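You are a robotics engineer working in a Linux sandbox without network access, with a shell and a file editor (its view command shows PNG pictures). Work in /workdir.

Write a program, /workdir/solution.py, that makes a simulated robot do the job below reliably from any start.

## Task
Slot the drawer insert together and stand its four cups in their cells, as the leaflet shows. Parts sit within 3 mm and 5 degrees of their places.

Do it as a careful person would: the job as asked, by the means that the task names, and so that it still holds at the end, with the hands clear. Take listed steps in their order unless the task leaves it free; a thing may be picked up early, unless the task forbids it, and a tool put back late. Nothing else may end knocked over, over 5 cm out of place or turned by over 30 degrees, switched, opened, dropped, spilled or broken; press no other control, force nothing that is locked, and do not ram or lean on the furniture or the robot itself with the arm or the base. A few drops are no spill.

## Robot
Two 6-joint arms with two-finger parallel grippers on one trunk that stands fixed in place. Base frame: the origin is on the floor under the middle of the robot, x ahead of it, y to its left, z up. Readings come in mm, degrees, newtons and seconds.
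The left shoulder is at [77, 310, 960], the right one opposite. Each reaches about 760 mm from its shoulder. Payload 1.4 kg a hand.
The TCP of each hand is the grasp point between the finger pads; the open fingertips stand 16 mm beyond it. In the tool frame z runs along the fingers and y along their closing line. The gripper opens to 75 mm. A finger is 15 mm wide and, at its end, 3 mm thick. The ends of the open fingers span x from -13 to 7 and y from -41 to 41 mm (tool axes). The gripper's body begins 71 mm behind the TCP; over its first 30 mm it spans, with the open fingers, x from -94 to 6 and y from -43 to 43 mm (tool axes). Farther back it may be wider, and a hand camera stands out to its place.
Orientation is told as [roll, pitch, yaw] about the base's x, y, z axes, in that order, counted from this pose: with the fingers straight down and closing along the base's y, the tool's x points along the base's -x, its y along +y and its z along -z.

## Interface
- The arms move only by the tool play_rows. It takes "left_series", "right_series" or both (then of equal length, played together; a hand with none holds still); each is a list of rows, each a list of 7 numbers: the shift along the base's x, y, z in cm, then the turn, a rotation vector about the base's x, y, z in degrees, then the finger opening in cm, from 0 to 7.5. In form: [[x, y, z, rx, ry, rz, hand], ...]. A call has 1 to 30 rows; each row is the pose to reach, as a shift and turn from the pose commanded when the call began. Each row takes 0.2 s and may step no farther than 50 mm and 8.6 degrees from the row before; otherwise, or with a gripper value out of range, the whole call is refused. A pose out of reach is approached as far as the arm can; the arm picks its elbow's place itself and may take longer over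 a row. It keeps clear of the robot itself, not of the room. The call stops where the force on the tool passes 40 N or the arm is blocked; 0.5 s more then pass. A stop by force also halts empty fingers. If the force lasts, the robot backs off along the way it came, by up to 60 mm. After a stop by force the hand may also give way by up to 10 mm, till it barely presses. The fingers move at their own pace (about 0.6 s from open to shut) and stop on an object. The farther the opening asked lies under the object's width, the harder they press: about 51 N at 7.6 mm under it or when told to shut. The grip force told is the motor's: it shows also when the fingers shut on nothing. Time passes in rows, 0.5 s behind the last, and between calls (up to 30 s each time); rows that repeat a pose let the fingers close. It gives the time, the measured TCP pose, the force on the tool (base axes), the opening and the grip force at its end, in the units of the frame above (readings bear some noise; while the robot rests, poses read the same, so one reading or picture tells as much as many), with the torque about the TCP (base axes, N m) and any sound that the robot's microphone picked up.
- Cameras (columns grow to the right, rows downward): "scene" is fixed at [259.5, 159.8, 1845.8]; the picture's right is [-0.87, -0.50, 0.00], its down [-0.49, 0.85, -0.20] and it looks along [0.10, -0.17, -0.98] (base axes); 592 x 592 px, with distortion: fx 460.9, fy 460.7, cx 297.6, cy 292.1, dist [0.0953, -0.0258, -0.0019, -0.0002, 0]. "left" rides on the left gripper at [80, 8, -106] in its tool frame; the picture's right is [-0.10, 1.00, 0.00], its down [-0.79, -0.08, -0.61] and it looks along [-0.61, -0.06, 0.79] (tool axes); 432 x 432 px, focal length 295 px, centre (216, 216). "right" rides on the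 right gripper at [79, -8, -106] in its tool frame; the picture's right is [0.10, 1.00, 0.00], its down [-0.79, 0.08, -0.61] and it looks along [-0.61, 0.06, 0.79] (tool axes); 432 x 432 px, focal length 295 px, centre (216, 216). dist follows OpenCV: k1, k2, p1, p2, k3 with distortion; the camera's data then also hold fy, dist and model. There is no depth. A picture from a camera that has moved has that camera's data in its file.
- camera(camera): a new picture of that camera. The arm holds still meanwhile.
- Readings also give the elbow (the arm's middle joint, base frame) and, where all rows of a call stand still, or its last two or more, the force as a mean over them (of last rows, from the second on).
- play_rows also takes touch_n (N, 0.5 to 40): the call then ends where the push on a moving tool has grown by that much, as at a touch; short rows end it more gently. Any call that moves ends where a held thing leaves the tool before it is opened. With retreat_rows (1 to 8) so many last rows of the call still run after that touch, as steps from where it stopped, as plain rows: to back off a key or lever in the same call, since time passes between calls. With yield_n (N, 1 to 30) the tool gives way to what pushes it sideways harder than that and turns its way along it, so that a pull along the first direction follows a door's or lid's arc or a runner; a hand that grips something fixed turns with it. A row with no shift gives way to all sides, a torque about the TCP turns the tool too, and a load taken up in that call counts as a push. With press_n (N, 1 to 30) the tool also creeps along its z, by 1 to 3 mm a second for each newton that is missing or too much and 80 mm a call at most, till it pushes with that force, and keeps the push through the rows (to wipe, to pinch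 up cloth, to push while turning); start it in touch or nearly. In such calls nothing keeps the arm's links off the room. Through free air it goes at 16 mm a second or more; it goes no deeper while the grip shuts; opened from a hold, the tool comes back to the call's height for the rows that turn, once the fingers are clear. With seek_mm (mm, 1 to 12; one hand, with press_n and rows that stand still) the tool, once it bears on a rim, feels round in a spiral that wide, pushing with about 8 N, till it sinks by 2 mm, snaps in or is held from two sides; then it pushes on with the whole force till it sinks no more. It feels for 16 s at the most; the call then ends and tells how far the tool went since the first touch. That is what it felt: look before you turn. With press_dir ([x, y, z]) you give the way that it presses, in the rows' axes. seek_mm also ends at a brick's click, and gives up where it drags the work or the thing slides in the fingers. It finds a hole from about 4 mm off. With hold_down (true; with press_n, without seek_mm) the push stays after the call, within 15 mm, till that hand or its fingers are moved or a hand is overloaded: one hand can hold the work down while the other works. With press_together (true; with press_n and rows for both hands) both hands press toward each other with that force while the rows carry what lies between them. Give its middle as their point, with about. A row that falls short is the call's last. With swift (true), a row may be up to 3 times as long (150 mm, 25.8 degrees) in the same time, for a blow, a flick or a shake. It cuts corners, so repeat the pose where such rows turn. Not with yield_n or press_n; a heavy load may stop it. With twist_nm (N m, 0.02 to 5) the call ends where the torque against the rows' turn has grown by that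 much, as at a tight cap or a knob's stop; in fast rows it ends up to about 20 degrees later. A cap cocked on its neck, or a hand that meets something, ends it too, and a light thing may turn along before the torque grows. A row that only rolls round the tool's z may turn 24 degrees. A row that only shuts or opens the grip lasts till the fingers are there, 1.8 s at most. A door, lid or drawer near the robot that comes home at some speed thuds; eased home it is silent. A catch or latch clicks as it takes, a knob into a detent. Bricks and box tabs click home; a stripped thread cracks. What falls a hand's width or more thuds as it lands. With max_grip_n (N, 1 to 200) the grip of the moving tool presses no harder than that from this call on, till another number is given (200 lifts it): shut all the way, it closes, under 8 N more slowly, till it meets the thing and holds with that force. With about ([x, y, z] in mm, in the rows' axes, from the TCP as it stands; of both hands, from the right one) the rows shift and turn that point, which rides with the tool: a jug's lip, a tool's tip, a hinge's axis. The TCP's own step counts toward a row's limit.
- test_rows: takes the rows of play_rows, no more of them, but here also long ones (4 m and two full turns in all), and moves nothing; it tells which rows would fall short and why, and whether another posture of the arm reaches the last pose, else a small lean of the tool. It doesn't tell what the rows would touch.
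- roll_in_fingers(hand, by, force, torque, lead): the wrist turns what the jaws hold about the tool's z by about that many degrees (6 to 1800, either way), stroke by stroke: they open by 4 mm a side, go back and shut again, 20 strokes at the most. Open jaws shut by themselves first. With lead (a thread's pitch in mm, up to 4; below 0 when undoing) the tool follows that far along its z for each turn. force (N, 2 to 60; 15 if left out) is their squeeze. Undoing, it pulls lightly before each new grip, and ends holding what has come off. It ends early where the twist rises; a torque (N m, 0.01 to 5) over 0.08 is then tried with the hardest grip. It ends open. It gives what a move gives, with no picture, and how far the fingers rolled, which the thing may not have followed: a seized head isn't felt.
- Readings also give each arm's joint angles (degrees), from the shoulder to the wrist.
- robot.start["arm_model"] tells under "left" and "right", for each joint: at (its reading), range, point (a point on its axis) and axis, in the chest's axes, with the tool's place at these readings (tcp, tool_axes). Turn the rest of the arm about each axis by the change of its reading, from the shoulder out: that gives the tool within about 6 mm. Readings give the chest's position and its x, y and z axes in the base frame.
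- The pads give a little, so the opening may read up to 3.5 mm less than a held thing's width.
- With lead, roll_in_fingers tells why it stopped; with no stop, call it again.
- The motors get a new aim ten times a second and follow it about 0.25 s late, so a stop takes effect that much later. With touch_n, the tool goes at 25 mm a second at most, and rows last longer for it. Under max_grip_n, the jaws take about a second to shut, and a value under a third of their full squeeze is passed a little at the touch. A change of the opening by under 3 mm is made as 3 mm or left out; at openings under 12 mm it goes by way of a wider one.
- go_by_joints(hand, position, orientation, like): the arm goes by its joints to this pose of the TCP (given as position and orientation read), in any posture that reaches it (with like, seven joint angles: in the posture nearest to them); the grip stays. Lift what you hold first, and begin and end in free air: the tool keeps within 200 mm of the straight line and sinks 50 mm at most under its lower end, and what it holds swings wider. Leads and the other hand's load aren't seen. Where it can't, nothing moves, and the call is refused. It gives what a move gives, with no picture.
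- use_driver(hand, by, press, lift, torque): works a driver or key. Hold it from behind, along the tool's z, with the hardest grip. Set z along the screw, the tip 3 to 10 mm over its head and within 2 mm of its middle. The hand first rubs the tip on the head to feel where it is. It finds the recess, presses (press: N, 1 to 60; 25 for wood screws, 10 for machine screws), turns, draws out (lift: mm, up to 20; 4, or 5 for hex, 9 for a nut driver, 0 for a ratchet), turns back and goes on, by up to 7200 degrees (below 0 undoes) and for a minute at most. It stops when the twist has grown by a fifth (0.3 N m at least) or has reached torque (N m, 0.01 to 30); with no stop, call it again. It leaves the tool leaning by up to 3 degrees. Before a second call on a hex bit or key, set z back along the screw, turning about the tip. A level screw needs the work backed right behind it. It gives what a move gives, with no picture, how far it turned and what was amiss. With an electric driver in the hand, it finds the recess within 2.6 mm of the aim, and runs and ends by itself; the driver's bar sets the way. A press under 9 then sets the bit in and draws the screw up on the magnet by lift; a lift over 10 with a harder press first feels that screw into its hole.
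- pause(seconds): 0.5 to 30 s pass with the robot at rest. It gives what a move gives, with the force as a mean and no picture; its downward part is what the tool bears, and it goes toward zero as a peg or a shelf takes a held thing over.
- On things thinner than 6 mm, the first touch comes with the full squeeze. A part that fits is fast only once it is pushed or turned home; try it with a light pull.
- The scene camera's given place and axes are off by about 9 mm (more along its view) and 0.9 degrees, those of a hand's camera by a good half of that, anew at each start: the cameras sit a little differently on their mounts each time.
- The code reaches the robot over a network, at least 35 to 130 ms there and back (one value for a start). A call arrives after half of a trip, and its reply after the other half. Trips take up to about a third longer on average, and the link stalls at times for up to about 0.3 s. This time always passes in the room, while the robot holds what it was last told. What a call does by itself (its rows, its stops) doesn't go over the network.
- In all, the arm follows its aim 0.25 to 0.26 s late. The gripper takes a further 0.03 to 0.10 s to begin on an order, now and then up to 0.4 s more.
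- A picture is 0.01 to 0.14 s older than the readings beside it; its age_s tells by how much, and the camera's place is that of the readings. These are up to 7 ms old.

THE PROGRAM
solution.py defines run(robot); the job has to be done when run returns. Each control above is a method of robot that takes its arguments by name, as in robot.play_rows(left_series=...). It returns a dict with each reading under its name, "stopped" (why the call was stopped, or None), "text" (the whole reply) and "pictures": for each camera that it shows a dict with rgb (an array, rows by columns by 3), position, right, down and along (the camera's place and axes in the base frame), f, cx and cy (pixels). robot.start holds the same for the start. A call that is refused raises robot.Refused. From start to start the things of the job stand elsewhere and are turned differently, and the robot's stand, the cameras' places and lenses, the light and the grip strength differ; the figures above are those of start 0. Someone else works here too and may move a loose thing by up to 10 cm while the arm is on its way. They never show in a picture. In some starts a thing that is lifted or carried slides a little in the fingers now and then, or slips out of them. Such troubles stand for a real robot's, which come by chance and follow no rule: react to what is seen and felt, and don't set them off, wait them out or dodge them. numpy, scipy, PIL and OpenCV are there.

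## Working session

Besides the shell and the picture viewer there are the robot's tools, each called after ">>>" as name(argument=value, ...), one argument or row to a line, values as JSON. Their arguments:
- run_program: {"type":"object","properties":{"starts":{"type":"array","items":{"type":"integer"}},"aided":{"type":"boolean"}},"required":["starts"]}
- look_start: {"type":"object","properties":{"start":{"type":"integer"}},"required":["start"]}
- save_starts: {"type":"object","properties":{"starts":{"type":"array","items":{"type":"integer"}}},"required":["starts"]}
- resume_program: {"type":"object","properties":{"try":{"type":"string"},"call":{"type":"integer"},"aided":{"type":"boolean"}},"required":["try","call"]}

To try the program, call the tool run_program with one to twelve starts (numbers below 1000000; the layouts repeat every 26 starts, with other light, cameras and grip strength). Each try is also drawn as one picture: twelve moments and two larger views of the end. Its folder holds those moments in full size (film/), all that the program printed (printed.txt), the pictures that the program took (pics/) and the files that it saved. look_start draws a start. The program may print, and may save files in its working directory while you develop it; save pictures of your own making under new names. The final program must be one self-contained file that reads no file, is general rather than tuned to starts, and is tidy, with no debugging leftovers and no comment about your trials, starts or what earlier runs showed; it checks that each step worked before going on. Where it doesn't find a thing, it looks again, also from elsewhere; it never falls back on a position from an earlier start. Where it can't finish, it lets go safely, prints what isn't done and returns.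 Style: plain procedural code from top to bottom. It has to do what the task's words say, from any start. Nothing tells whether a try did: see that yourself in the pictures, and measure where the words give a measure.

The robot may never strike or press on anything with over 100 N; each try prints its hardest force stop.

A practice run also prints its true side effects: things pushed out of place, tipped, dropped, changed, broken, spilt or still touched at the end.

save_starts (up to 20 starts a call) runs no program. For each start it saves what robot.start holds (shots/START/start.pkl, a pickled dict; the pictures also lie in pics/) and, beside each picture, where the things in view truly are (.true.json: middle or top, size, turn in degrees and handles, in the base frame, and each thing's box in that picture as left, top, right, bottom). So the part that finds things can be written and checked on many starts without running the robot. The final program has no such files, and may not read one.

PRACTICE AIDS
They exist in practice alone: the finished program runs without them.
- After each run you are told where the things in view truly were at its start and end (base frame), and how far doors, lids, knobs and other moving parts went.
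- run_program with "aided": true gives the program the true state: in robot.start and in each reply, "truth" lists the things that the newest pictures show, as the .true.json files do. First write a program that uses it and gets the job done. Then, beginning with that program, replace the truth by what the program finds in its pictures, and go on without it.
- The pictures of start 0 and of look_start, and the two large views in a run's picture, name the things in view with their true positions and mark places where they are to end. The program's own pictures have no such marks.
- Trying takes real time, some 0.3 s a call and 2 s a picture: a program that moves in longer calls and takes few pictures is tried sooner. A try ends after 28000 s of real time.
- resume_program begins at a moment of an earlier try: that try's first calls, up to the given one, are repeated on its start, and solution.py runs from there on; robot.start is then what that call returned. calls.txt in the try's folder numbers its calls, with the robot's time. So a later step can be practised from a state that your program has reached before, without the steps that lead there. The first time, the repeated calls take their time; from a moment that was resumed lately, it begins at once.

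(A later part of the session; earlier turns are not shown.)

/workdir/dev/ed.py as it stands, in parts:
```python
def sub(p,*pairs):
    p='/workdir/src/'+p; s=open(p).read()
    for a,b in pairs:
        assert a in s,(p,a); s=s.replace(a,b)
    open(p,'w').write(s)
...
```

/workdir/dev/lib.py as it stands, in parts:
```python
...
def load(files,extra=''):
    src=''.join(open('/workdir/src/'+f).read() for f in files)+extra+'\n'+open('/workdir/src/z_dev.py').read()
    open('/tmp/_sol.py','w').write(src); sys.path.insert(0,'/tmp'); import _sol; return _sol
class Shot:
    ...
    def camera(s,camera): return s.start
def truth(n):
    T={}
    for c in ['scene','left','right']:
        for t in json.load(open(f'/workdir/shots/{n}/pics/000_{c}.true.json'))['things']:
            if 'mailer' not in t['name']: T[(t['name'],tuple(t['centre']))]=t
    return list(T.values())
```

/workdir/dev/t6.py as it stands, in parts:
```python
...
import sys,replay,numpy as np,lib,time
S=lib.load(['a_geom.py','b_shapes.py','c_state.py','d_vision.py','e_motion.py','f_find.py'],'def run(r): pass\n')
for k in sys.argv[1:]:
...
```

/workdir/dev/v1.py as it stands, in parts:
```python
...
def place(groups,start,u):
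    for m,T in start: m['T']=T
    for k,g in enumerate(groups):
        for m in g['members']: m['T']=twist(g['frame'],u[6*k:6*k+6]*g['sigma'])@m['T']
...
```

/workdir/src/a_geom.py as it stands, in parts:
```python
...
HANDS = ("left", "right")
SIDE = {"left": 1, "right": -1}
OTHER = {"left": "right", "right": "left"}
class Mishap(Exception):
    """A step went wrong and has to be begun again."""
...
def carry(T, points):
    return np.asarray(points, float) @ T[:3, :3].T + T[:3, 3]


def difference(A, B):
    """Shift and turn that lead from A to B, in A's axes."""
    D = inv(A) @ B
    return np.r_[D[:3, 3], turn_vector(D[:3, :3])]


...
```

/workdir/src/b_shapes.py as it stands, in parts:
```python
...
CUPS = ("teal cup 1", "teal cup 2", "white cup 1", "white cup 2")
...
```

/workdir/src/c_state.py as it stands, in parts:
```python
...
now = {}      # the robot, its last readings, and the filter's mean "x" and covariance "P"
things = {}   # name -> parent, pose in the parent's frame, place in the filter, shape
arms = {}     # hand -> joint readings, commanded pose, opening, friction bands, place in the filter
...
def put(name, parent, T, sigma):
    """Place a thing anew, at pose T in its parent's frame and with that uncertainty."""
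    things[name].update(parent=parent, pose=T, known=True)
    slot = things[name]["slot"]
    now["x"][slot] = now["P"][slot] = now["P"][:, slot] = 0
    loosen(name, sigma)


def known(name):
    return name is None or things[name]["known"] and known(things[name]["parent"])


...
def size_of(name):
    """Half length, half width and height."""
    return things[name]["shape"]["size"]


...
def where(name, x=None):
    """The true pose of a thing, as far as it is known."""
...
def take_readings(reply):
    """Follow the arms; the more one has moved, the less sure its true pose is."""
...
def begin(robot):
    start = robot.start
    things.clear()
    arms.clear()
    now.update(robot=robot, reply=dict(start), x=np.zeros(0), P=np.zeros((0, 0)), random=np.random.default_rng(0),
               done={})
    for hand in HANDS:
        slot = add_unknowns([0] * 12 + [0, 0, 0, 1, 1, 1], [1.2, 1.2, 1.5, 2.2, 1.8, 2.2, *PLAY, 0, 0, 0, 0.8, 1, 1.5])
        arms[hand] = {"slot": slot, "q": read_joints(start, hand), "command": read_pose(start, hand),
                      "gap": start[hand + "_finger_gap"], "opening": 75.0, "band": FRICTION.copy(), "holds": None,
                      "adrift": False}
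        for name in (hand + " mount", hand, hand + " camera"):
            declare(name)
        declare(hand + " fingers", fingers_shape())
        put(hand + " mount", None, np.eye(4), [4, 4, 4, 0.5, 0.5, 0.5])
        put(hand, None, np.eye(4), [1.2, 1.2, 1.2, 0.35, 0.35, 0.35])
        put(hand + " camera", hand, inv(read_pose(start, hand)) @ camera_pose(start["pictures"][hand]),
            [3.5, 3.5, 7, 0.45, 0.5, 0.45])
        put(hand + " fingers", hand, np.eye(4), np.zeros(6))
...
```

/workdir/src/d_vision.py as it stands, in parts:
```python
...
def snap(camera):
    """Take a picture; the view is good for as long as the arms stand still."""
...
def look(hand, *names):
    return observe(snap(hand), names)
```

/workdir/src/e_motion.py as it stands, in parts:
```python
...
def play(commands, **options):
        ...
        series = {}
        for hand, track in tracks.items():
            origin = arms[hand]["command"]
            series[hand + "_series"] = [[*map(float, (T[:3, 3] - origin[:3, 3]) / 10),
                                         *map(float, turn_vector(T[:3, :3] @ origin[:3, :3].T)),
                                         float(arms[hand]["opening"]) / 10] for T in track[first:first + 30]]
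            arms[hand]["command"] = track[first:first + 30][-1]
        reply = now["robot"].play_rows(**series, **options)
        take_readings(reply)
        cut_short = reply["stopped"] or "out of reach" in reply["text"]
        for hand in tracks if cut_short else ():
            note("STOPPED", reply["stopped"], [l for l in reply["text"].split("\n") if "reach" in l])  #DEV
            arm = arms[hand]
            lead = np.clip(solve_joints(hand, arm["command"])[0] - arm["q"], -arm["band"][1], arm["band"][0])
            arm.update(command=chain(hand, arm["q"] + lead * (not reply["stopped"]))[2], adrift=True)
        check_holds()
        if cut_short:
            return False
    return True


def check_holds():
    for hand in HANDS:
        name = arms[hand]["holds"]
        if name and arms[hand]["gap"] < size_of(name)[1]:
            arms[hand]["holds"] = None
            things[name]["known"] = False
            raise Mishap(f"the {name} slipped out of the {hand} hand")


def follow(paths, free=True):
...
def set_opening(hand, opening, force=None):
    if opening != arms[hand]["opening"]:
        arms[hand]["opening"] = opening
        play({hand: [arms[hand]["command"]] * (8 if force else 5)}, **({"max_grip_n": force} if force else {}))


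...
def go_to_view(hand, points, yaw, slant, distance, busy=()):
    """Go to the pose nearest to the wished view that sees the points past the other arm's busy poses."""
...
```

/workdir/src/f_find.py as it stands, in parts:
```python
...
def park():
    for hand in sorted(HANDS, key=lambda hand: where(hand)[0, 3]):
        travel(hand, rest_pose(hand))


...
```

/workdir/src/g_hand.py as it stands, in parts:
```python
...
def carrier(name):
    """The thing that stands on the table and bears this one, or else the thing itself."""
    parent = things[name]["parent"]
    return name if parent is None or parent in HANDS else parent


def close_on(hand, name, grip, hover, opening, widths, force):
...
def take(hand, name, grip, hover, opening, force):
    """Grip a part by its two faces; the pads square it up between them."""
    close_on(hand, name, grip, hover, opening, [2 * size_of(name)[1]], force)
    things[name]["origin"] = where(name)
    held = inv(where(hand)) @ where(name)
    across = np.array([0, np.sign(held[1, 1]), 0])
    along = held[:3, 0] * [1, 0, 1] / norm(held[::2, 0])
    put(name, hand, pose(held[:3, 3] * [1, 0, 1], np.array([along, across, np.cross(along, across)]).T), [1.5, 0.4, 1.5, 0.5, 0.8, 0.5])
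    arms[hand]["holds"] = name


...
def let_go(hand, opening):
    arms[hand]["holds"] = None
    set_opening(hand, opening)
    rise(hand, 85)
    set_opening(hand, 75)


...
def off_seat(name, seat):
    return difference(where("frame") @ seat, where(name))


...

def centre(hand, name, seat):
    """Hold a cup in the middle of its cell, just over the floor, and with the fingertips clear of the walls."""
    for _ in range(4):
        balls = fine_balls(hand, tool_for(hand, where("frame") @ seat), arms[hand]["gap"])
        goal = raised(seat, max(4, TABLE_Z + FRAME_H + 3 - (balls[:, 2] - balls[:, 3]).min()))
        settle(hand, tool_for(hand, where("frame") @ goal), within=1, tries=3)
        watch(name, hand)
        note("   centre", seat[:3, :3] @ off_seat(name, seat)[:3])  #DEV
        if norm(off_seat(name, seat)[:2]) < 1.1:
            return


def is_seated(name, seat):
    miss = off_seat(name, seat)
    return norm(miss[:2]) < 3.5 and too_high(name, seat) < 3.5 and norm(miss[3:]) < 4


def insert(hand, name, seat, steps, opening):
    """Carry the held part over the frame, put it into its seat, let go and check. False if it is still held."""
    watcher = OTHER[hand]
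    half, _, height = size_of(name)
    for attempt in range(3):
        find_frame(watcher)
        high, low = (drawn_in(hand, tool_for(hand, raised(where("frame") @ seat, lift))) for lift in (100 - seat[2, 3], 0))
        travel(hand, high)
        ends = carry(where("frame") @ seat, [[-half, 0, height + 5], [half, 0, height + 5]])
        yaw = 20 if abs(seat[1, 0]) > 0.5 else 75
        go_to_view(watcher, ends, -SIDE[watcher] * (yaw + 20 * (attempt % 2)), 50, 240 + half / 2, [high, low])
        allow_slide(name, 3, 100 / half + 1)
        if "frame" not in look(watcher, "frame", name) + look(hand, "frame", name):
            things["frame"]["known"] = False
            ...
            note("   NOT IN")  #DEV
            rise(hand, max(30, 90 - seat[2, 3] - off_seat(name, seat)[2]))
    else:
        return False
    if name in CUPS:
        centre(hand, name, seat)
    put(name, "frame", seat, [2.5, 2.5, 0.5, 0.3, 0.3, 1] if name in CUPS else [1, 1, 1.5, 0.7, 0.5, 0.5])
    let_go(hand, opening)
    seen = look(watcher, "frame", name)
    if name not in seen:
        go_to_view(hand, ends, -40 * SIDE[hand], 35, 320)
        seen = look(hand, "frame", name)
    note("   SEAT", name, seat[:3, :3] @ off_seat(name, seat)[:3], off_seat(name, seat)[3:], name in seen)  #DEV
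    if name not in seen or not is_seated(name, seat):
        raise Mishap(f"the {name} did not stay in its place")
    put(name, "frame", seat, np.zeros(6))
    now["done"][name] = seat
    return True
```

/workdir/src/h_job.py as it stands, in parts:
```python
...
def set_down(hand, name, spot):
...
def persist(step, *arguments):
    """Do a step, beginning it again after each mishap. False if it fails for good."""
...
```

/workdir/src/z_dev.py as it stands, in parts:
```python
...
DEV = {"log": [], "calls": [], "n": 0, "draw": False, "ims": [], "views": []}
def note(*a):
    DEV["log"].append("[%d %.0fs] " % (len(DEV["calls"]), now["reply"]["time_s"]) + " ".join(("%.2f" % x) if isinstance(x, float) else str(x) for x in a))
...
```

```bash
cd /workdir && cat src/h_job.py src/z_dev.py; cat dev/build.py dev/sm.py dev/lg.py dev/pk.py dev/ed.py
```

```text
# ---------------------------------------------------------------- dividers and bar

WORK_X = 435   # where both arms reach all of the frame
BOARDS = {"short 1": (SHORT_GROOVES[0], 0, FLOOR, 90), "short 2": (SHORT_GROOVES[1], 0, FLOOR, 90),
          "long 1": (0, LONG_GROOVES[0], FLOOR, 0), "long 2": (0, LONG_GROOVES[1], FLOOR, 0),
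          "long 3": (0, LONG_GROOVES[2], FLOOR, 0), "bar": (BAR_X, 0, 34, 90)}


def hand_over(name):
    """Pass a long divider from the left hand to the right one, which turns it end for end."""
    crosswise = pose([400, -15, TABLE_Z + 130], [0, 0, -90])
    travel("left", tool_for("left", crosswise))
    go_to_view("right", carry(where(name), [20, 0, 30]), 25, 55, 300, [where("left")])
    allow_slide(name, 3, 2)
    look("right", name)
    take("right", name, tool_pose((46.5, 0, 38), 180, 28), 42, 28, 200)
    arms["left"]["holds"] = None
    set_opening("left", 28)
    slide("left", pose([0, 40, 60]) @ where("left"))
    set_opening("left", 75)


def board_steps(name, seat, first):
    """One end goes in first and is set against the frame; then the other end comes down."""
    entry, slope = FRAME_H - seat[2, 3], size_of(name)[0] * np.radians(3)
    steps = [(-1.3, entry + 6 + slope, 3), (-1.3, entry - 7 + slope, 3), (3, entry - 10 + slope, 3), (2, entry - 10, 0)]
    steps += [(0, lift, 0) for lift in (entry / 2 + 3, entry / 2 - 9) if lift < entry - 12] + [(0, -3, 0)]
    return [pose([first * shift, 0, lift], [0, first * tilt, 0]) for shift, lift, tilt in steps]


def fit_board(name):
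    turned = name.startswith("long") and now["facing"] < 0
    hand = "right" if name == "bar" else "left"
    if not any(arms[side]["holds"] == name for side in HANDS):
        if name == "bar":
            find_holder()
            take(hand, name, tool_pose((-30.25, 0, 31), 0, 20), 62, 22, 200)
        else:
            find_rack()
            take(hand, name, tool_pose((-83 if turned else -35, 0, 38), 0, 28), 42, 22, 200)
        rise(hand, 110)
    if turned:
        if arms["left"]["holds"]:
            hand_over(name)
        hand = "right"
    seat = in_frame(*BOARDS[name])
    if not name.startswith("long"):
        seat = pose(seat[:3, 3], [0, 0, -90 * SIDE[hand]])
    steps = board_steps(name, seat, -1 if name.startswith("long") and not turned else 1)
    if not insert(hand, name, seat, steps, 22):
        raise Mishap(f"the {name} does not go into its place")


# ---------------------------------------------------------------- cups

CELLS = [("teal", 109.5, 90.75), ("white", 109.5, -30.25), ("white", 46.5, 30.25), ("teal", 46.5, -90.75)]
LEANS = np.arange(10, 61, 5)
CUP_FORCE = 45


def cup_grip(lean):
    """The fingertips reach less far down the cup than it stands out of its cell."""
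    sin, cos = np.sin(np.radians(lean)), np.cos(np.radians(lean))
    return tool_pose((-20 * sin, 0, CUP_H - 13.5 + 17 * cos + 5 * sin), 0, lean)


def cup_steps(hand, T):
    """The corner towards the arm dips into the cell at T and is set against its walls; then the cup is righted."""
    side = np.sign(carry(inv(T), shoulder_axis(hand))[1])
    corner = np.array([-CUP_FOOT, side * CUP_FOOT, 0])
    steps = [(3, 57, 7), (3, 45, 7), (-2.5, 45, 7), (-2, 37, 0), (0, 16, 0)]
    return [pose(corner + [shift, -side * shift, lift], [-side * tilt, -tilt, 0]) @ pose(-corner) for shift, lift, tilt in steps]


def grip_costs(hand, name, T, in_cell=False):
    """How awkward it is to hold the cup at T, for each of its sides and each lean of the hand."""
    costs = np.full((4, len(LEANS)), np.inf)
    outward = T[:2, 3] - shoulder_axis(hand)[:2]
    for side in range(4):
        askew = abs(wrap(heading(T) + 90 * side - np.degrees(np.arctan2(outward[1], outward[0]))))
        cup = T @ pose(r=[0, 0, 90 * side])
        poses = [raised(cup, 8), cup @ cup_steps(hand, cup)[0], raised(cup, 39)] if in_cell else [cup]
        for k, lean in enumerate(LEANS if askew < 95 else ()):
            tools = [place @ cup_grip(lean) for place in poses]
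            if all(reachable(hand, tool, 510) for tool in tools):
                stretch, space = joints_for(hand, tools[-1])[1], room(fine_balls(hand, tools[0], 72), [name])
                if space > 2:
                    costs[side, k] = (((lean - 22) / 20) ** 2 + (askew / 70) ** 2 + (max(0, stretch - 470) / 18) ** 2
                                      + (max(0, 14 - space) / 6) ** 2)
    return costs


def best_carry(starts, ends):
    """The least awkward way between two tables of costs: cost, hand, side at the start, side at the end, lean."""
    options = []
    for hand in starts:
        total = starts[hand][:, None] + ends[hand][None]
        first, last, k = np.unravel_index(total.argmin(), total.shape)
        options.append((total.min(), hand, first, last, LEANS[k]))
    return min(options)


def free_spots(name):
    """Places on the table, right of the frame, where a part can be stood meanwhile; the roomiest first."""
    half, thick, _ = size_of(name)
    y = where("frame")[1, 3]
    line = [[x, 0, 10] for x in np.linspace(thick - half, half - thick, 9)]
    spots = [pose([u, v, TABLE_Z], [0, 0, yaw])
             for u in range(380, 601, 44) for v in y - np.arange(215, 316, 33) for yaw in (0, 30, 60)]
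    spaces = [room(np.c_[carry(spot, line), np.full(9, 1.4 * thick)], [name, "table"]) for spot in spots]
    return [spots[k] for k in np.argsort(np.negative(spaces), kind="stable")
            if spaces[k] > 20 and carry(spots[k], line)[:, 0].min() > TABLE_EDGE + 30]


def plan_carry(name, seat):
    """How to carry the cup straight to its seat, or else to a spot from which it can be; then also that spot."""
    here = {hand: grip_costs(hand, name, where(name)) for hand in HANDS}
    if min(costs.min() for costs in here.values()) > 7.5:
        return None
    there = {hand: grip_costs(hand, name, where("frame") @ seat, True) for hand in HANDS}
    plans = [(*best_carry(here, there), None)]
    for spot in free_spots(name):
        if min(plans, key=lambda plan: plan[0])[0] < 7:
            break
        between_stop = {hand: grip_costs(hand, name, spot) for hand in HANDS}
        first, second = best_carry(here, between_stop), best_carry(between_stop, there)
        plans.append((0.4 * first[0] + second[0] + 2, *first[1:], spot))
    plan = min(plans, key=lambda plan: plan[0])
    note("   plan", len(plans), "%.1f" % plans[0][0], "%.1f" % plan[0], *plan[1:5], None if plan[5] is None else plan[5][:2, 3])  #DEV
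    return plan[1:] if plan[0] < np.inf else None


def plan_drag(hand, name):
    """A pinch on the cup's near corners, which may be somewhat askew to its sides, and a shift towards the arm."""
    inward = (shoulder_axis(hand) - where(name)[:3, 3]) * [1, 1, 0]
    options = []
    for twist, overlap, lean, way, length in product(range(-30, 31, 10), (20, 15, 11, 8, 5), (46, 54, 62, 69), (0, -30, 30), (100, 60)):
        cost = (12 / overlap) ** 2 + (twist / 22) ** 2 + (lean / 67) ** 4 + abs(way) / 60 + 60 / length
        options.append((cost, twist, overlap, lean, pose(turn([0, 0, way]) @ inward * length / norm(inward))))
    for cost, twist, overlap, lean, shift in sorted(options, key=lambda option: option[0]):
        corner = np.sqrt(2) * (CUP_RIM - CUP_ROUND) * np.sin(np.radians(abs(twist) - 45))
        grip = cup_grip(lean)
        grip[:2, 3] = corner + overlap - 18, 2 * np.sign(twist)
        for side in range(4):
            turned = pose(r=[0, 0, 90 * side + twist]) @ grip
            tool = where(name) @ turned
            if tool[:3, 2] @ inward < 0 and reachable(hand, tool, 508):
                balls = [fine_balls(hand, between(tool, shift @ tool, share), 75) for share in (0, 0.3, 0.6, 1)]
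                if room(np.vstack([*balls, [*carry(shift @ where(name), [0, 0, 45]), 40]]), [name]) > 2:
                    note("   drag", "%.1f" % cost, twist, overlap, lean, shift[:2, 3])  #DEV
                    return turned, shift
    raise Mishap(f"the {name} is out of reach")


def draw_near(hand, name):
    grip, shift = plan_drag(hand, name)
    close_on(hand, name, grip, 30, 75, [49, 64], 15)
    start, moved = where(hand), shift @ where(name)
    slide(hand, raised(shift @ start, 2), shift @ start, pace=5, free=False)
    set_on_table(name, *moved[:2, 3], heading(moved), 8, 12)
    let_go(hand, 75)


def set_down(hand, name, spot):
    travel(hand, drawn_in(hand, tool_for(hand, raised(spot, 100))))
    slide(hand, tool_for(hand, raised(spot, 16)))
    settle(hand, tool_for(hand, raised(spot, 16)), within=2, tries=1)
    slide(hand, tool_for(hand, raised(spot, -3)), pace=3, free=False)
    set_on_table(name, *where(name)[:2, 3], heading(where(name)), 3, 3)
    let_go(hand, 2 * size_of(name)[1] + 20)


def set_aside(hand):
    """Stand what the hand holds on a free spot, or else where it came from."""
    name = arms[hand]["holds"]
    sides = [spot @ pose(r=[0, 0, yaw]) for spot in free_spots(name) for yaw in range(0, 360, 90 if name in CUPS else 180)]
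    for T in sides:
        if reachable(hand, tool_for(hand, T)) and room(fine_balls(hand, tool_for(hand, T), 72), [name]) > 5:
            return set_down(hand, name, T)
    set_down(hand, name, things[name]["origin"])


def empty_hands():
    for hand in HANDS:
        if arms[hand]["holds"]:
            set_aside(hand)


def look_at_cup(name):
    """Measure a cup and its neighbours from close by."""
    middle = carry(where(name), [0, 0, CUP_H / 2])
    outward = middle - shoulder_axis("right")
    go_to_view("right", middle, np.degrees(np.arctan2(outward[1], outward[0])), 35, 250)
    view = snap("right")
    loose = [cup for cup in CUPS if cup not in now["done"] and norm(where(cup)[:2, 3] - middle[:2]) < 150]
    for cup in loose:
        loosen(cup, [4, 4, 0, 0, 0, 6])
    if name not in observe(view, loose):
        things[name]["known"] = False
        spot_cups(view)
        raise Mishap(f"the {name} is not where it was")


def stand_cup():
    """Stand the nearest of the loose cups in the farthest free cell of its colour."""
    for _ in range(5):
        empty_hands()
        find_cups()
        name = min((cup for cup in CUPS if cup not in now["done"]), key=lambda cup: norm(where(cup)[:3, 3] - shoulder_axis("right")))
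        seats = [in_frame(x, y, FLOOR, 0) for colour, x, y in CELLS if name.startswith(colour)]
        seat = max((seat for seat in seats if all(norm(seat[:3, 3] - taken[:3, 3]) > 1 for taken in now["done"].values())),
                   key=lambda seat: seat[0, 3] + seat[1, 3])
        note("=====", name, where(name)[:2, 3], seat[:2, 3])  #DEV
        look_at_cup(name)
        plan = plan_carry(name, seat)
        if plan is None:
            draw_near("right", name)
            continue
        hand, first, last, lean, spot = plan
        set_on_table(name, *where(name)[:2, 3], heading(where(name)) + 90 * first, 3, 3)
        take(hand, name, cup_grip(lean), 45, 72, CUP_FORCE)
        rise(hand, 105)
        look(hand, name)
        quarter = pose(r=[0, 0, 90 * last])
        if spot is not None:
            set_down(hand, name, spot @ quarter)
        elif insert(hand, name, seat @ quarter, cup_steps(hand, where("frame") @ seat @ quarter), 64):
            return
    raise Mishap(f"the {name} cannot be brought to its cell")


# ---------------------------------------------------------------- the job

def survey():
    for hand in HANDS:
        fit = match(snap(hand), [hand + " fingers"])
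        if fit and fit["share"] > 0.55:
            accept(fit)
    spot_frame(snap("scene"))


def persist(step, *arguments):
    """Do a step, beginning it again after each mishap. False if it fails for good."""
    for _ in range(5):
        note("=====", step.__name__, *arguments)  #DEV
        try:
            step(*arguments)
            return True
        except Mishap as mishap:
            note("MISHAP", mishap)  #DEV
            reason = mishap
            if "slipped" in str(mishap): park(); snap("scene"); raise SystemError  #DEV
    print(f"Gave up: {reason}.")
    return False


def find_parts():
    find_frame("left")
    find_front()
    find_rack()
    find_holder()
    find_cups()


def run(robot):
    begin(robot)
    survey()
    if persist(find_parts):
        home = where("frame")[0, 3] - 15
        if persist(shift_frame, WORK_X) and all(persist(fit_board, name) for name in BOARDS):
            all(persist(stand_cup) for _ in CUPS)
        persist(empty_hands)
        persist(shift_frame, home)
    for cup in CUPS:  #DEV
        if cup in now["done"]: put(cup, "frame", now["done"][cup], [2.5, 2.5, 0.5, 0.3, 0.3, 1])  #DEV
    for hand in HANDS:  #DEV
        go_to_view(hand, carry(where("frame") @ in_frame(78, 0, 60, 0), [0, 0, 0]), -40 * SIDE[hand], 35, 300); look(hand, "frame", *[c for c in CUPS if c in now["done"]])  #DEV
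    for cup in CUPS:  #DEV
        if cup in now["done"]: note("END", cup, now["done"][cup][:2, 3], now["done"][cup][:3, :3] @ off_seat(cup, now["done"][cup])[:3])  #DEV
    persist(park)
    missing = [name for name in (*BOARDS, *CUPS) if name not in now["done"]]
    print(f"Not in place: {', '.join(missing)}." if missing else "All dividers, the bar and the cups are in their places.")
import pickle, time, os, traceback
np.set_printoptions(precision=2, suppress=True, linewidth=200)
DEV = {"log": [], "calls": [], "n": 0, "draw": False, "ims": [], "views": []}
def note(*a):
    DEV["log"].append("[%d %.0fs] " % (len(DEV["calls"]), now["reply"]["time_s"]) + " ".join(("%.2f" % x) if isinstance(x, float) else str(x) for x in a))
def overlay(view, fit, k=2):
    im = cv2.resize(view["picture"]["rgb"], None, fx=k, fy=k, interpolation=cv2.INTER_CUBIC)[..., ::-1].copy()
    m = cv2.resize(view["mask"].astype(np.uint8), None, fx=k, fy=k, interpolation=0)
    cv2.drawContours(im, cv2.findContours(m, cv2.RETR_LIST, cv2.CHAIN_APPROX_SIMPLE)[0], -1, (255, 80, 0), 1)
    if fit:
        f = lambda q: tuple(np.rint(((q + .5) * k - .5) * 16).astype(int).tolist())
        for p, t, s in zip(fit["edges"]["pixels"], fit["edges"]["tangent"], fit["support"]):
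            cv2.line(im, f(p - t * .7), f(p + t * .7), (0, 255, 0) if s > .4 else (255, 0, 255), 1, cv2.LINE_AA, 4)
    return im
def trace_fit(view, found, fit):
    note("  fit", view["camera"][:-7], "u%.1f" % norm(fit["u"]), " ".join("%s:%.0f/%d" % (n.replace(" ", ""), s.sum(), len(s)) for n, s in found.items()))
    if DEV["draw"]:
        DEV["ims"].append((len(DEV["calls"]), view["camera"][:-7], list(found), all(len(s) < 10 or s.mean() > .47 for s in found.values()), cv2.imencode(".jpg", overlay(view, fit))[1]))
class Recorder:
    def __init__(s, robot):
        s.r = robot; s.start = robot.start; s.Refused = robot.Refused; DEV["start"] = s.slim(robot.start)
    def slim(s, rep):
        return {**{k: v for k, v in rep.items() if k != "pictures"}, "pictures": {c: {k: v for k, v in p.items() if k != "rgb"} for c, p in rep.get("pictures", {}).items()}}
    def __getattr__(s, name):
        def call(**kw):
            rep = getattr(s.r, name)(**kw); DEV["calls"].append((name, kw, s.slim(rep))); return rep
        return call
_run = run
def run(robot):
    t = time.process_time()
    try: _run(Recorder(robot))
    except Exception: DEV["log"].append(traceback.format_exc()); print(traceback.format_exc()[-600:])
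    DEV["log"].append("cpu %.0f" % (time.process_time() - t))
    if not DEV.get("replay"):
        open("log.txt", "w").write("\n".join(DEV["log"]) + "\n")
        pickle.dump((DEV["start"], DEV["calls"]), open("calls.pkl", "wb"))
"""build.py [final] [extra files...]: concatenate src into solution.py"""
import sys,glob,os,re
args=sys.argv[1:]; final='final' in args; extra=[a for a in args if a!='final']
files=[f for f in sorted(glob.glob('/workdir/src/[a-y]_*.py'))]
src=''.join(open(f).read() for f in files+extra)
if final:
    src=''.join(l for l in src.splitlines(True) if not l.rstrip().endswith('#DEV')).rstrip()+'\n'
else:
    src+='\n'+open('/workdir/src/z_dev.py').read()
open('/workdir/solution.py','w').write(src); compile(src,'solution.py','exec'); print(len(src.splitlines()),'lines')
"""sm.py run: short summary of each try of a run"""
import sys,glob,re
for d in sorted(glob.glob(f'/workdir/runs/{int(sys.argv[1]):03d}_start*')):
    try: L=open(d+'/log.txt').read().split('\n')
    except OSError: print(d,'no log'); continue
    seats=[l for l in L if 'SEAT' in l]
    print('##',d.split('_')[-1],'seated',len(seats),L[-2],'|',open(d+'/printed.txt').read().strip()[:150])
    for l in L:
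        if re.search('MISHAP|NOT IN|STOPPED|GIVE UP|Error'+('|MISSED' if len(sys.argv)>2 else ''),l): print('   ',l[:170])
"""lg.py run_start from to [f]: log lines between two call numbers (f: with the fits)"""
import sys,re; sys.path.insert(0,'/workdir/dev')
import replay
a,b=int(sys.argv[2]),int(sys.argv[3])
for l in open(replay.folder(sys.argv[1])+'/log.txt'):
    m=re.match(r'\[(\d+) \d+s\]\s*(.*)',l)
    if m and a<=int(m[1])<=b and (len(sys.argv)>4 or not m[2].startswith(('fit','in hand','rim'))): print(m[1],re.sub(r'\s+',' ',m[2])[:150])
"""pk.py run_start cols size calls...: montage of the raw pictures taken at these call numbers"""
import sys; sys.path.insert(0,'/workdir/dev')
import replay,mt
R=replay.Replay(replay.folder(sys.argv[1]))
mt.mont([R.files[int(c)] for c in sys.argv[4:]],'/workdir/pics/m.png',int(sys.argv[2]),int(sys.argv[3]))
def sub(p,*pairs):
    p='/workdir/src/'+p; s=open(p).read()
    for a,b in pairs:
        assert a in s,(p,a); s=s.replace(a,b)
    open(p,'w').write(s)
def cut(p,a,b,new):
    p='/workdir/src/'+p; s=open(p).read(); i=s.index(a); j=s.index(b,i) if b else len(s); open(p,'w').write(s[:i]+new+s[j:])
```

```bash
cd /workdir && python3 dev/lg.py 14_60 160 186 f; ls runs/014_start60 runs/014_start60/pics | tail -30; tail -15 runs/014_start60/calls.txt; for s in 46 63 59 74; do echo == $s; grep -E "centre|SEAT .* cup|END" runs/014_start$s/log.txt | cut -c1-130; done
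```

```text
160 fit right u1.3 frame:166/211 long1:47/75
161 fit left u0.9 frame:112/155 long1:16/27
161 in hand [ -7.33 0.58 -27.52 0.74 3.03 0.17]
161 step [-1.65 -0.02 -1.59 0.03 -0.12 -0.1 ] high -1.3 F [ 0.2 -1.1 0.7]
163 fit right u0.7 frame:184/233 long1:39/52
164 fit left u1.0 frame:90/128 long1:15/27
164 in hand [ -7.4 0.6 -27.36 0.75 2.89 0.18]
164 step [-1.48 0.32 3.05 0.27 -0.01 0.03] high 3.1 F [-1.4 0.1 5. ]
168 fit right u0.9 frame:227/291 long1:48/60
168 SEAT long 1 [ 0.36 -0.11 0.25] [ 0.35 -0.01 0.04] True
168 ===== fit_board long 2
170 fit left u0.8 rack:46/58 long2:65/76
172 fit left u1.1 rack:32/46 long2:62/74
178 grip long 2 [-0.33 0.02 0.59 0.09 -0.06 0.08] gap 5.20 57.60
179 STOPPED stopped in row 6 (left hand): the held thing left the tool; the commanded pose is now the measured one []
179 MISHAP the long 2 slipped out of the left hand
177_left.json
177_left.png
179_right.json
179_right.png
180_left.json
180_left.png
183_right.json
183_right.png
184_left.json
184_left.png
186_right.json
186_right.png
187_left.json
187_left.png
189_right.json
189_right.png
190_left.json
190_left.png
192_right.json
192_right.png
193_left.json
193_left.png
198_right.json
198_right.png
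200_left.json
200_left.png
202_left.json
202_left.png
214_scene.json
214_scene.png
168 243.7 s camera
169 247.6 s play_rows
170 247.7 s camera
171 250.2 s play_rows
172 250.3 s camera
173 252.4 s play_rows
174 253.7 s play_rows
175 254.9 s play_rows
176 257.4 s play_rows
177 258.6 s play_rows
178 261.0 s play_rows
179 263.3 s play_rows
180 267.7 s play_rows
181 271.8 s play_rows
182 271.9 s camera
== 46
[346 472s]    centre [-3.28 -0.13  2.73]
[350 475s]    centre [1.15 0.35 4.42]
[355 479s]    centre [-2.97 -0.84  2.05]
[359 482s]    centre [ 1.12 -1.75  4.54]
[363 488s]    SEAT teal cup 2 [3.42 0.56 0.21] [-0.01  0.04  0.23] True
[408 551s]    centre [ 1.14 -0.82  2.62]
[413 556s]    centre [-1.64 -0.27  3.27]
[416 558s]    centre [ 0.32 -1.25  4.63]
[421 562s]    centre [-0.11  0.46  3.58]
[425 569s]    SEAT teal cup 1 [ 0.12 -0.39 -0.01] [ 0.02 -0.   -0.23] True
[476 644s]    centre [0.5  0.02 4.12]
[480 650s]    SEAT white cup 1 [ 0.16 -0.89  0.16] [-0.05  0.04 -0.04] True
[541 758s]    centre [-1.24 -0.95  0.5 ]
[546 762s]    centre [-2.42 -1.81  1.25]
[551 767s]    centre [-0.26 -1.27  5.05]
[555 771s]    centre [ 0.24 -1.02  4.02]
[559 778s]    SEAT white cup 2 [ 0.54 -1.36  0.16] [ 0.    0.04 -0.12] True
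[603 868s] END teal cup 1 [ 46.5  -90.75] [-0.01  0.68  0.4 ]
[603 868s] END teal cup 2 [109.5   90.75] [ 0.75  1.21 -0.23]
[603 868s] END white cup 1 [109.5  -30.25] [ 0.32 -0.11  0.62]
[603 868s] END white cup 2 [46.5  30.25] [ 0.28 -0.82  0.71]
== 63
[393 577s]    centre [ 0.71 -0.09  3.68]
[397 584s]    SEAT white cup 1 [ 1.83 -1.68  0.24] [0.01 0.05 0.05] True
[440 651s]    centre [ 0.4  -1.1   3.78]
[443 653s]    centre [-1.03  0.04  3.94]
[447 660s]    SEAT teal cup 1 [ 1.53 -0.05  0.18] [-0.05 -0.    0.  ] True
[498 731s]    centre [-0.6  -0.8   4.23]
[502 738s]    SEAT teal cup 2 [-2.69 -2.09  0.12] [ 0.04 -0.05 -0.08] True
[569 851s]    centre [-0.92  0.17  4.23]
[573 858s]    SEAT white cup 2 [ 0.6  -1.    0.13] [0.01 0.02 0.14] True
[593 906s] END teal cup 1 [-46.5   90.75] [-0.57  0.75  0.5 ]
[593 906s] END teal cup 2 [-109.5   -90.75] [ 1.19 -0.27 -0.89]
[593 906s] END white cup 1 [-46.5  -30.25] [ 1.09 -0.3   1.07]
[593 906s] END white cup 2 [-109.5    30.25] [-0.61 -0.79  1.34]
== 59
[353 477s]    centre [-0.55 -0.95  4.68]
[357 484s]    SEAT teal cup 2 [ 0.8  -0.31 -0.02] [-0.11 -0.   -0.05] True
[404 554s]    centre [-0.11 -0.26  4.39]
[408 561s]    SEAT white cup 1 [0.63 1.1  0.12] [-0.01 -0.01  0.02] True
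[455 629s]    centre [0.77 0.14 3.21]
[459 636s]    SEAT teal cup 1 [ 0.53 -1.21  0.16] [-0.06 -0.01 -0.12] True
[523 748s]    centre [-0.29 -0.83  3.65]
[527 756s]    SEAT white cup 2 [-0.12 -1.44  0.13] [ 0.   -0.03 -0.07] True
[549 807s] END teal cup 1 [ 46.5  -90.75] [0.41 0.29 0.43]
[549 807s] END teal cup 2 [109.5   90.75] [ 0.6  -0.88  0.17]
[549 807s] END white cup 1 [109.5  -30.25] [ 0.5  -0.37  0.41]
[549 807s] END white cup 2 [46.5  30.25] [ 0.21 -0.68  0.53]
== 74
[353 513s]    centre [-0.61  0.05  5.2 ]
[357 520s]    SEAT teal cup 1 [ 0.08 -0.52 -0.09] [0.14 0.01 0.13] True
[400 584s]    centre [-1.24 -0.79  0.84]
[405 589s]    centre [-0.15  0.04  2.27]
[409 596s]    SEAT white cup 1 [ 0.21 -1.08  0.17] [-0.03 -0.02 -0.1 ] True
[453 672s]    centre [-0.86  1.44  6.18]
[458 682s]    centre [ 0.24 -1.88  1.56]
[463 687s]    centre [ 0.65 -0.06  3.8 ]
[467 698s]    SEAT white cup 2 [ 1.11 -1.04  0.15] [-0.04  0.02  0.07] True
[524 796s]    centre [-1.08  0.15  5.66]
[528 803s]    SEAT teal cup 2 [-0.41 -0.58  0.01] [ 0.08  0.   -0.16] True
[570 888s] END teal cup 1 [109.5   90.75] [-1.94 -1.3  -0.3 ]
[570 888s] END teal cup 2 [ 46.5  -90.75] [1.98 0.69 0.84]
[570 888s] END white cup 1 [109.5  -30.25] [-0.15  0.08  0.72]
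[570 888s] END white cup 2 [46.5  30.25] [ 0.84 -0.26  0.81]
```

```bash
cd /workdir && ls runs/014_start59 runs/014_start59/film; cat runs/014_start59/printed.txt; ls runs/014_start59/pics | tail -5; ls runs | tail -20; cat shots/0/pics/000_scene.true.json | head -c 2500
```

```text
runs/014_start59:
calls.pkl
calls.txt
film
film.png
log.txt
pics
printed.txt
solution.py

runs/014_start59/film:
00_0s.png
01_34s.png
02_59s.png
03_96s.png
04_142s.png
05_204s.png
06_257s.png
07_360s.png
08_497s.png
09_656s.png
10_728s.png
11_814s.png
All dividers, the bar and the cups are in their places.
595_left.png
597_left.json
597_left.png
600_right.json
600_right.png
009_start90
010_start0
010_start37
011_start0
011_start37
011_start46
012_start9
013_start45
013_start46
013_start48
013_start59
013_start60
013_start62
013_start63
013_start66
014_start46
014_start59
014_start60
014_start63
014_start74
{"time_s": 0.0, "things": [{"name": "insert frame", "centre": [520.0, 0.0, 768.0], "size": [260.0, 300.0, 56.0], "yaw": -91.0, "tilt": 0, "foot_top_z": [740.0, 796.0], "box": [143, 184, 313, 344]}, {"name": "short divider", "centre": [525.0, 279.0, 765.0], "size": [244.0, 6.0, 50.0], "yaw": 0.0, "tilt": 0, "foot_top_z": [740.0, 790.0], "box": [114, 337, 213, 396]}, {"name": "short divider", "centre": [525.0, 211.0, 765.0], "size": [244.0, 6.0, 50.0], "yaw": 0.0, "tilt": 0, "foot_top_z": [740.0, 790.0], "box": [132, 311, 228, 369]}, {"name": "long divider", "centre": [525.0, 313.0, 765.0], "size": [284.0, 6.0, 50.0], "yaw": 0.0, "tilt": 0, "foot_top_z": [740.0, 790.0], "box": [97, 346, 212, 414]}, {"name": "long divider", "centre": [525.0, 245.0, 765.0], "size": [284.0, 6.0, 50.0], "yaw": 0.0, "tilt": 0, "foot_top_z": [740.0, 790.0], "box": [116, 319, 228, 386]}, {"name": "long divider",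 "centre": [525.0, 177.0, 765.0], "size": [284.0, 6.0, 50.0], "yaw": 0.0, "tilt": 0, "foot_top_z": [740.0, 790.0], "box": [134, 294, 243, 360]}, {"name": "walnut rest bar", "centre": [525.0, -160.0, 757.0], "size": [234.0, 6.0, 34.0], "yaw": 0.0, "tilt": 0, "foot_top_z": [740.0, 774.0], "box": [222, 183, 306, 236]}, {"name": "teal insert cup", "centre": [720.0, -299.0, 773.0], "size": [52.0, 52.0, 66.0], "yaw": -161.0, "tilt": 0, "foot_top_z": [740.0, 806.0], "box": [210, 105, 238, 141]}, {"name": "white insert cup", "centre": [365.0, -224.0, 773.0], "size": [52.0, 52.0, 66.0], "yaw": 28.0, "tilt": 0, "foot_top_z": [740.0, 806.0], "box": [322, 201, 346, 231]}, {"name": "white insert cup", "centre": [454.0, -305.0, 773.0], "size": [52.0, 52.0, 66.0], "yaw": -87.0, "tilt": 0, "foot_top_z": [740.0, 806.0], "box": [306, 154, 333, 190]}, {"name": "teal insert cup", "centre": [371.0, -310.0, 773.0], "size": [52.0, 52.0, 66.0], "yaw": -159.0, "tilt": 0, "foot_top_z": [740.0, 806.0], "box": [337, 171, 362, 203]}, {"name": "brown mailer left front ear", "centre": [397.0, -478.0, 741.0], "handles": [[401.0, -456.0, 741.0]], "moves": "turns", "axis": [1.0, 0.0, 0.0], "pivot": [395.0, -505.0, 741.0], "now": -0.0, "shut_open": [90.0, 0.0], "box": [356, 120, 386, 147]}, {"name": "brown mailer front wall", "centre": [396.0, -600.0, 741.0], "moves": "turns", "axis": [0.0, 1.0, 0.0], "pivot": [428.0, -600.0, 741.0], "now": 0.0, "shut_open": [90.0, 0.0], "box": [365, 61, 418, 132]}, {"name": "brown mailer left outer wall", "centre": [490.0, -469.0, 741.0], "moves": "turns", "axis": [1.0, 0.0,
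```

```bash
cd /workdir && cat dev/replay.py; python3 - <<'E'
import pickle,numpy as np
s,c=pickle.load(open('runs/014_start60/calls.pkl','rb'))
print(c[178][0], {k:(np.round(v,2).tolist() if k.endswith('series') else v) for k,v in c[178][1].items()})
print(c[177][2]['text'][:900]); print(c[178][2]['text'])
E
```

```text
"""replay.py run [solution]: rerun a try offline on its recorded replies, drawing the fits to /workdir/pics/r/"""
import sys,glob,pickle,cv2,os,shutil,importlib.util,numpy as np
class Done(BaseException): pass
def folder(k):
    a,_,b=str(k).partition('_'); return sorted(glob.glob(f'/workdir/runs/{int(a):03d}_start{b or "*"}'))[0]
class Replay:
    Refused=RuntimeError
    def __init__(s,d,upto=10**9):
        s.d=d; start,s.calls=pickle.load(open(d+'/calls.pkl','rb')); s.i=0; s.upto=upto; s.files=dict(zip([i for i,c in enumerate(s.calls,1) if c[2]['pictures']],[f for f in sorted(glob.glob(d+'/pics/*.png'),key=lambda f:int(os.path.basename(f).split('_')[0])) if '/000_' not in f])); s.start=s.fill(start,0)
    def fill(s,rep,i):
        rep=dict(rep); rep['pictures']={c:{**p,'rgb':cv2.imread(s.files[i] if i else f'{s.d}/pics/000_{c}.png')[...,::-1].copy()} for c,p in rep['pictures'].items()}; return rep
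    def __getattr__(s,name):
        def call(**kw):
            if s.i>=min(len(s.calls),s.upto): raise Done()
            n,k,rep=s.calls[s.i]; s.i+=1
            if n!=name or k.get('camera')!=kw.get('camera'): print('diverged at',s.i,n,name); raise Done()
            return s.fill(rep,s.i)
        return call
def module(path):
    spec=importlib.util.spec_from_file_location('sol',path); S=importlib.util.module_from_spec(spec); spec.loader.exec_module(S); return S
def replay(k,path=None,upto=10**9,draw=True):
    d=folder(k); S=module(path or d+'/solution.py'); S.DEV['draw']=draw; S.DEV['replay']=True
    try: S.run(Replay(d,upto))
    except Done: pass
    return S
def dump(S):
    shutil.rmtree('/workdir/pics/r',ignore_errors=True); os.makedirs('/workdir/pics/r')
    for j,(i,c,names,good,jpg) in enumerate(S.DEV['ims']):
        open(f'/workdir/pics/r/{i:03d}_{c}_{j}{"" if good else "_BAD"}.jpg','wb').write(jpg.tobytes())
if __name__=='__main__':
    S=replay(sys.argv[1],sys.argv[2] if len(sys.argv)>2 and sys.argv[2]!='-' else None,int(sys.argv[3]) if len(sys.argv)>3 else 10**9); dump(S)
    open('/workdir/pics/r/log.txt','w').write('\n'.join(S.DEV['log'])+'\n'); print(len(S.DEV['ims']),'fits')
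play_rows {'left_series': [[0.44, -0.06, 1.3, -0.01, -0.1, 0.0, 0.0], [0.39, -0.05, 2.81, -0.01, -0.1, 0.0, 0.0], [0.36, -0.05, 3.57, -0.01, -0.1, 0.0, 0.0], [0.34, -0.05, 3.97, -0.01, -0.1, 0.0, 0.0], [0.3, -0.04, 5.09, -0.01, -0.1, 0.0, 0.0], [0.24, -0.03, 6.7, -0.01, -0.1, 0.0, 0.0], [0.17, -0.02, 8.5, -0.01, -0.1, 0.0, 0.0], [0.12, 0.1, 10.11, -0.01, -0.1, 0.15, 0.0], [0.08, 0.11, 11.23, -0.01, -0.1, 0.15, 0.0], [0.06, 0.11, 11.62, -0.01, -0.1, 0.16, 0.0], [0.06, 0.11, 11.62, -0.01, -0.1, 0.16, 0.0], [0.06, 0.11, 11.62, -0.01, -0.1, 0.16, 0.0]]}
time_s: 261.0
left_position: [489.5, 246.0, 775.2]
left_orientation: [0.5, -26.0, 1.6]
left_ft_force: [5.6, -0.7, -0.1]
left_mean force: [5.62, -1.29, -0.52]
left_moment: [0.04, 0.07, -0.04]
left_finger_gap: 5.2
left_gripper_force: 57.6
left_joint angles: [8.1, 36.1, 0.0, 107.9, 10.4, 94.8, 8.8]
left_elbow: [234.0, 274.9, 1172.9]
right_position: [379.4, -219.4, 935.7]
right_orientation: [4.1, -36.0, 69.6]
right_ft_force: [-0.6, -0.3, 1.4]
right_mean force: [-0.82, -0.3, 1.3]
right_moment: [-0.06, 0.05, -0.02]
right_finger_gap: 75.1
right_gripper_force: 0.1
right_joint angles: [3.4, 6.0, 0.0, 110.2, 51.8, 55.6, -63.7]
right_elbow: [108.2, -297.0, 1223.1]
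left joints allow a turn about the tool's z of: [130.0, -110.0]
chest position: [0.0, 0.0, 960.1]
chest axes: [[1.0, 0.0, 0.0], [0.0, 1.0, 0.0], [0.0, 0.0, 1.0]]
time_s: 263.3
left_position: [491.0, 245.4, 824.7]
left_orientation: [0.4, -26.8, 1.6]
left_ft_force: [0.5, -1.2, 0.1]
left_moment: [0.04, 0.04, 0.0]
left_finger_gap: 0.0
left_gripper_force: 43.0
left_joint angles: [8.2, 29.6, 0.0, 105.2, 18.8, 94.8, 8.7]
left_elbow: [209.0, 279.0, 1189.0]
right_position: [379.4, -219.7, 935.8]
right_orientation: [4.1, -35.9, 69.5]
right_ft_force: [0.2, -0.5, -0.5]
right_moment: [-0.01, -0.01, -0.03]
right_finger_gap: 75.1
right_gripper_force: 0.2
right_joint angles: [3.4, 6.0, 0.0, 110.2, 51.8, 55.6, -63.7]
right_elbow: [108.2, -297.0, 1223.1]
left joints allow a turn about the tool's z of: [130.0, -110.0]
chest position: [0.0, 0.0, 960.1]
chest axes: [[1.0, 0.0, 0.0], [0.0, 1.0, 0.0], [0.0, 0.0, 1.0]]
stopped in row 6 (left hand): the held thing left the tool; the commanded pose is now the measured one
```

```bash
cd /workdir && cp -r src /tmp/src_014 && python3 - <<'E'
import sys; sys.path.insert(0,'dev')
from ed import *
sub('e_motion.py',
('''        take_readings(reply)
        cut_short =''','''        take_readings(reply)
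        if "left the tool" in (reply["stopped"] or ""):
            take_readings(now["robot"].pause(seconds=1.5))
        cut_short ='''),
('''def check_holds():
    for hand in HANDS:
        name = arms[hand]["holds"]
        if name and arms[hand]["gap"] < size_of(name)[1]:
            arms[hand]["holds"] = None
            things[name]["known"] = False
''','''def check_holds():
    for hand in HANDS:
        name = arms[hand]["holds"]
        if name and arms[hand]["gap"] < size_of(name)[1]:
            arms[hand].update(holds=None, lost=name)
            if arms[OTHER[hand]]["holds"] != name:
                put(name, None, where(name), np.zeros(6))
                things[name]["known"] = False
'''))
sub('c_state.py',('''"holds": None,
                      "adrift": False}''','''"holds": None,
                      "lost": None, "adrift": False}'''))
sub('g_hand.py',
('''    things[name]["origin"] = where(name)
''','''    parent = things[name]["parent"]
    if parent not in HANDS:
        things[name]["places"] = [(parent, inv(where(parent)) @ where(name))]
'''),
('''    watcher = OTHER[hand]
    half, _, height = size_of(name)
    for attempt in range(3):''','''    watcher = OTHER[hand]
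    half, _, height = size_of(name)
    things[name]["places"][1:] = [("frame", seat)]
    for attempt in range(3):'''),
('''        centre(hand, name, seat)
    put(''','''        centre(hand, name, seat)
        note("   tilt", off_seat(name, seat)[3:], "tool", (inv(where("frame")) @ where(hand))[:2, 1]); truth("held", name); arms[hand]["holds"] = None; set_opening(hand, opening); truth("open", name)  #DEV
    put('''),
('''    seen = look(watcher, "frame", name)
    if name not in seen:''','''    seen = look(watcher, "frame", name)
    if name in CUPS: truth("risen", name)  #DEV
    if name not in seen:'''),
('''    put(name, "frame", seat, np.zeros(6))
    now["done"][name] = seat
    return True
''','''    mark_done(name, seat)
    return True


def mark_done(name, seat):
    put(name, "frame", seat, np.zeros(6))
    now["done"][name] = seat


def find_dropped(hand):
    """Withdraw a hand that has lost its part; look for the part where it came from or where it was to go."""
    name, arms[hand]["lost"] = arms[hand]["lost"], None
    let_go(hand, arms[hand]["opening"])
    truth("dropped", name)  #DEV
    if known(name):
        return
    last = where(name)
    parent, T = min(things[name]["places"], key=lambda place: norm((where(place[0]) @ place[1] - last)[:2, 3]))
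    half, _, height = size_of(name)
    ends = carry(where(parent) @ T, [[-half, 0, height], [half, 0, height]])
    go_to_view(hand, ends, -35 * SIDE[hand], 35, 240 + half)
    put(name, parent, T, [5, 1, 0.5, 1.5, 0.3, 0.5] if parent else [8, 8, 0.1, 0.03, 0.03, 10])
    things[name]["known"] = name in look(hand, *dict.fromkeys([carrier(name), name]))
    note("   DROPPED", name, parent, known(name), difference(where(parent) @ T, where(name)))  #DEV
    if parent == "frame" and known(name) and is_seated(name, T):
        mark_done(name, T)
'''))
sub('h_job.py',
('''    turned = name.startswith("long") and now["facing"] < 0
    hand = "right" if name == "bar" else "left"
    if not any''','''    if name in now["done"]:
        return
    turned = name.startswith("long") and now["facing"] < 0
    hand = "right" if name == "bar" else "left"
    if not things[name]["known"]:
        raise Mishap(f"cannot find the {name}")
    if not any'''),
('''    set_down(hand, name, things[name]["origin"])''','''    parent, T = things[name]["places"][0]
    set_down(hand, name, where(parent) @ T)'''),
('''def stand_cup():
    """Stand the nearest of the loose cups in the farthest free cell of its colour."""
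    for _ in range(5):
''','''def stand_cup(number):
    """Stand the nearest of the loose cups in the farthest free cell of its colour, so that that many are in."""
    for _ in range(5):
        if sum(cup in now["done"] for cup in CUPS) >= number:
            return
'''),
('''all(persist(stand_cup) for _ in CUPS)''','''all(persist(stand_cup, number + 1) for number in range(len(CUPS)))'''),
('''        try:
            step(*arguments)''','''        try:
            for hand in HANDS:
                if arms[hand]["lost"]:
                    find_dropped(hand)
            step(*arguments)'''),
('''            if "slipped" in str(mishap): park(); snap("scene"); raise SystemError  #DEV
''',''),
('''        persist(shift_frame, home)
''','''        truth("before push", None)  #DEV
        persist(shift_frame, home)
'''),
('''    persist(park)
    missing''','''    persist(park)
    truth("end", None)  #DEV
    missing'''))
s=open('src/z_dev.py').read()
s=s.replace('''def overlay(''','''def truth(tag, name):
    rep = now["robot"].camera(camera="scene")
    note("   TRUTH", tag, name)
def overlay(''',1)
open('src/z_dev.py','w').write(s)
E
python3 dev/build.py; python3 - <<'E'
import json
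t=json.load(open('/workdir/shots/0/pics/000_scene.true.json'))
print([x['name'] for x in t['things']]); print({k:v for k,v in t.items() if k!='things'})
E
```

```text
1706 lines
['insert frame', 'short divider', 'short divider', 'long divider', 'long divider', 'long divider', 'walnut rest bar', 'teal insert cup', 'white insert cup', 'white insert cup', 'teal insert cup', 'brown mailer left front ear', 'brown mailer front wall', 'brown mailer left outer wall', 'brown mailer left wall top', 'brown mailer left inner wall']
{'time_s': 0.0}
```

```bash
cd /workdir && python3 - <<'E'
import sys; sys.path.insert(0,'dev')
from ed import *
sub('e_motion.py',('''            if arms[OTHER[hand]]["holds"] != name:
                put(name, None, where(name), np.zeros(6))
                things[name]["known"] = False
''','''            things[name].update(pose=where(name), parent=None, known=False)
'''))
sub('g_hand.py',('''    if known(name):
        return
    last =''','''    last ='''))
E
python3 - <<'E'
import sys; sys.path.insert(0,'/workdir/dev')
from ed import *
sub('e_motion.py',('''            things[name].update(pose=where(name), parent=None, known=False)
''','''            put(name, None, where(name), np.zeros(6))
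            things[name]["known"] = False
'''))
E
python3 dev/build.py
```

```text
1703 lines
```

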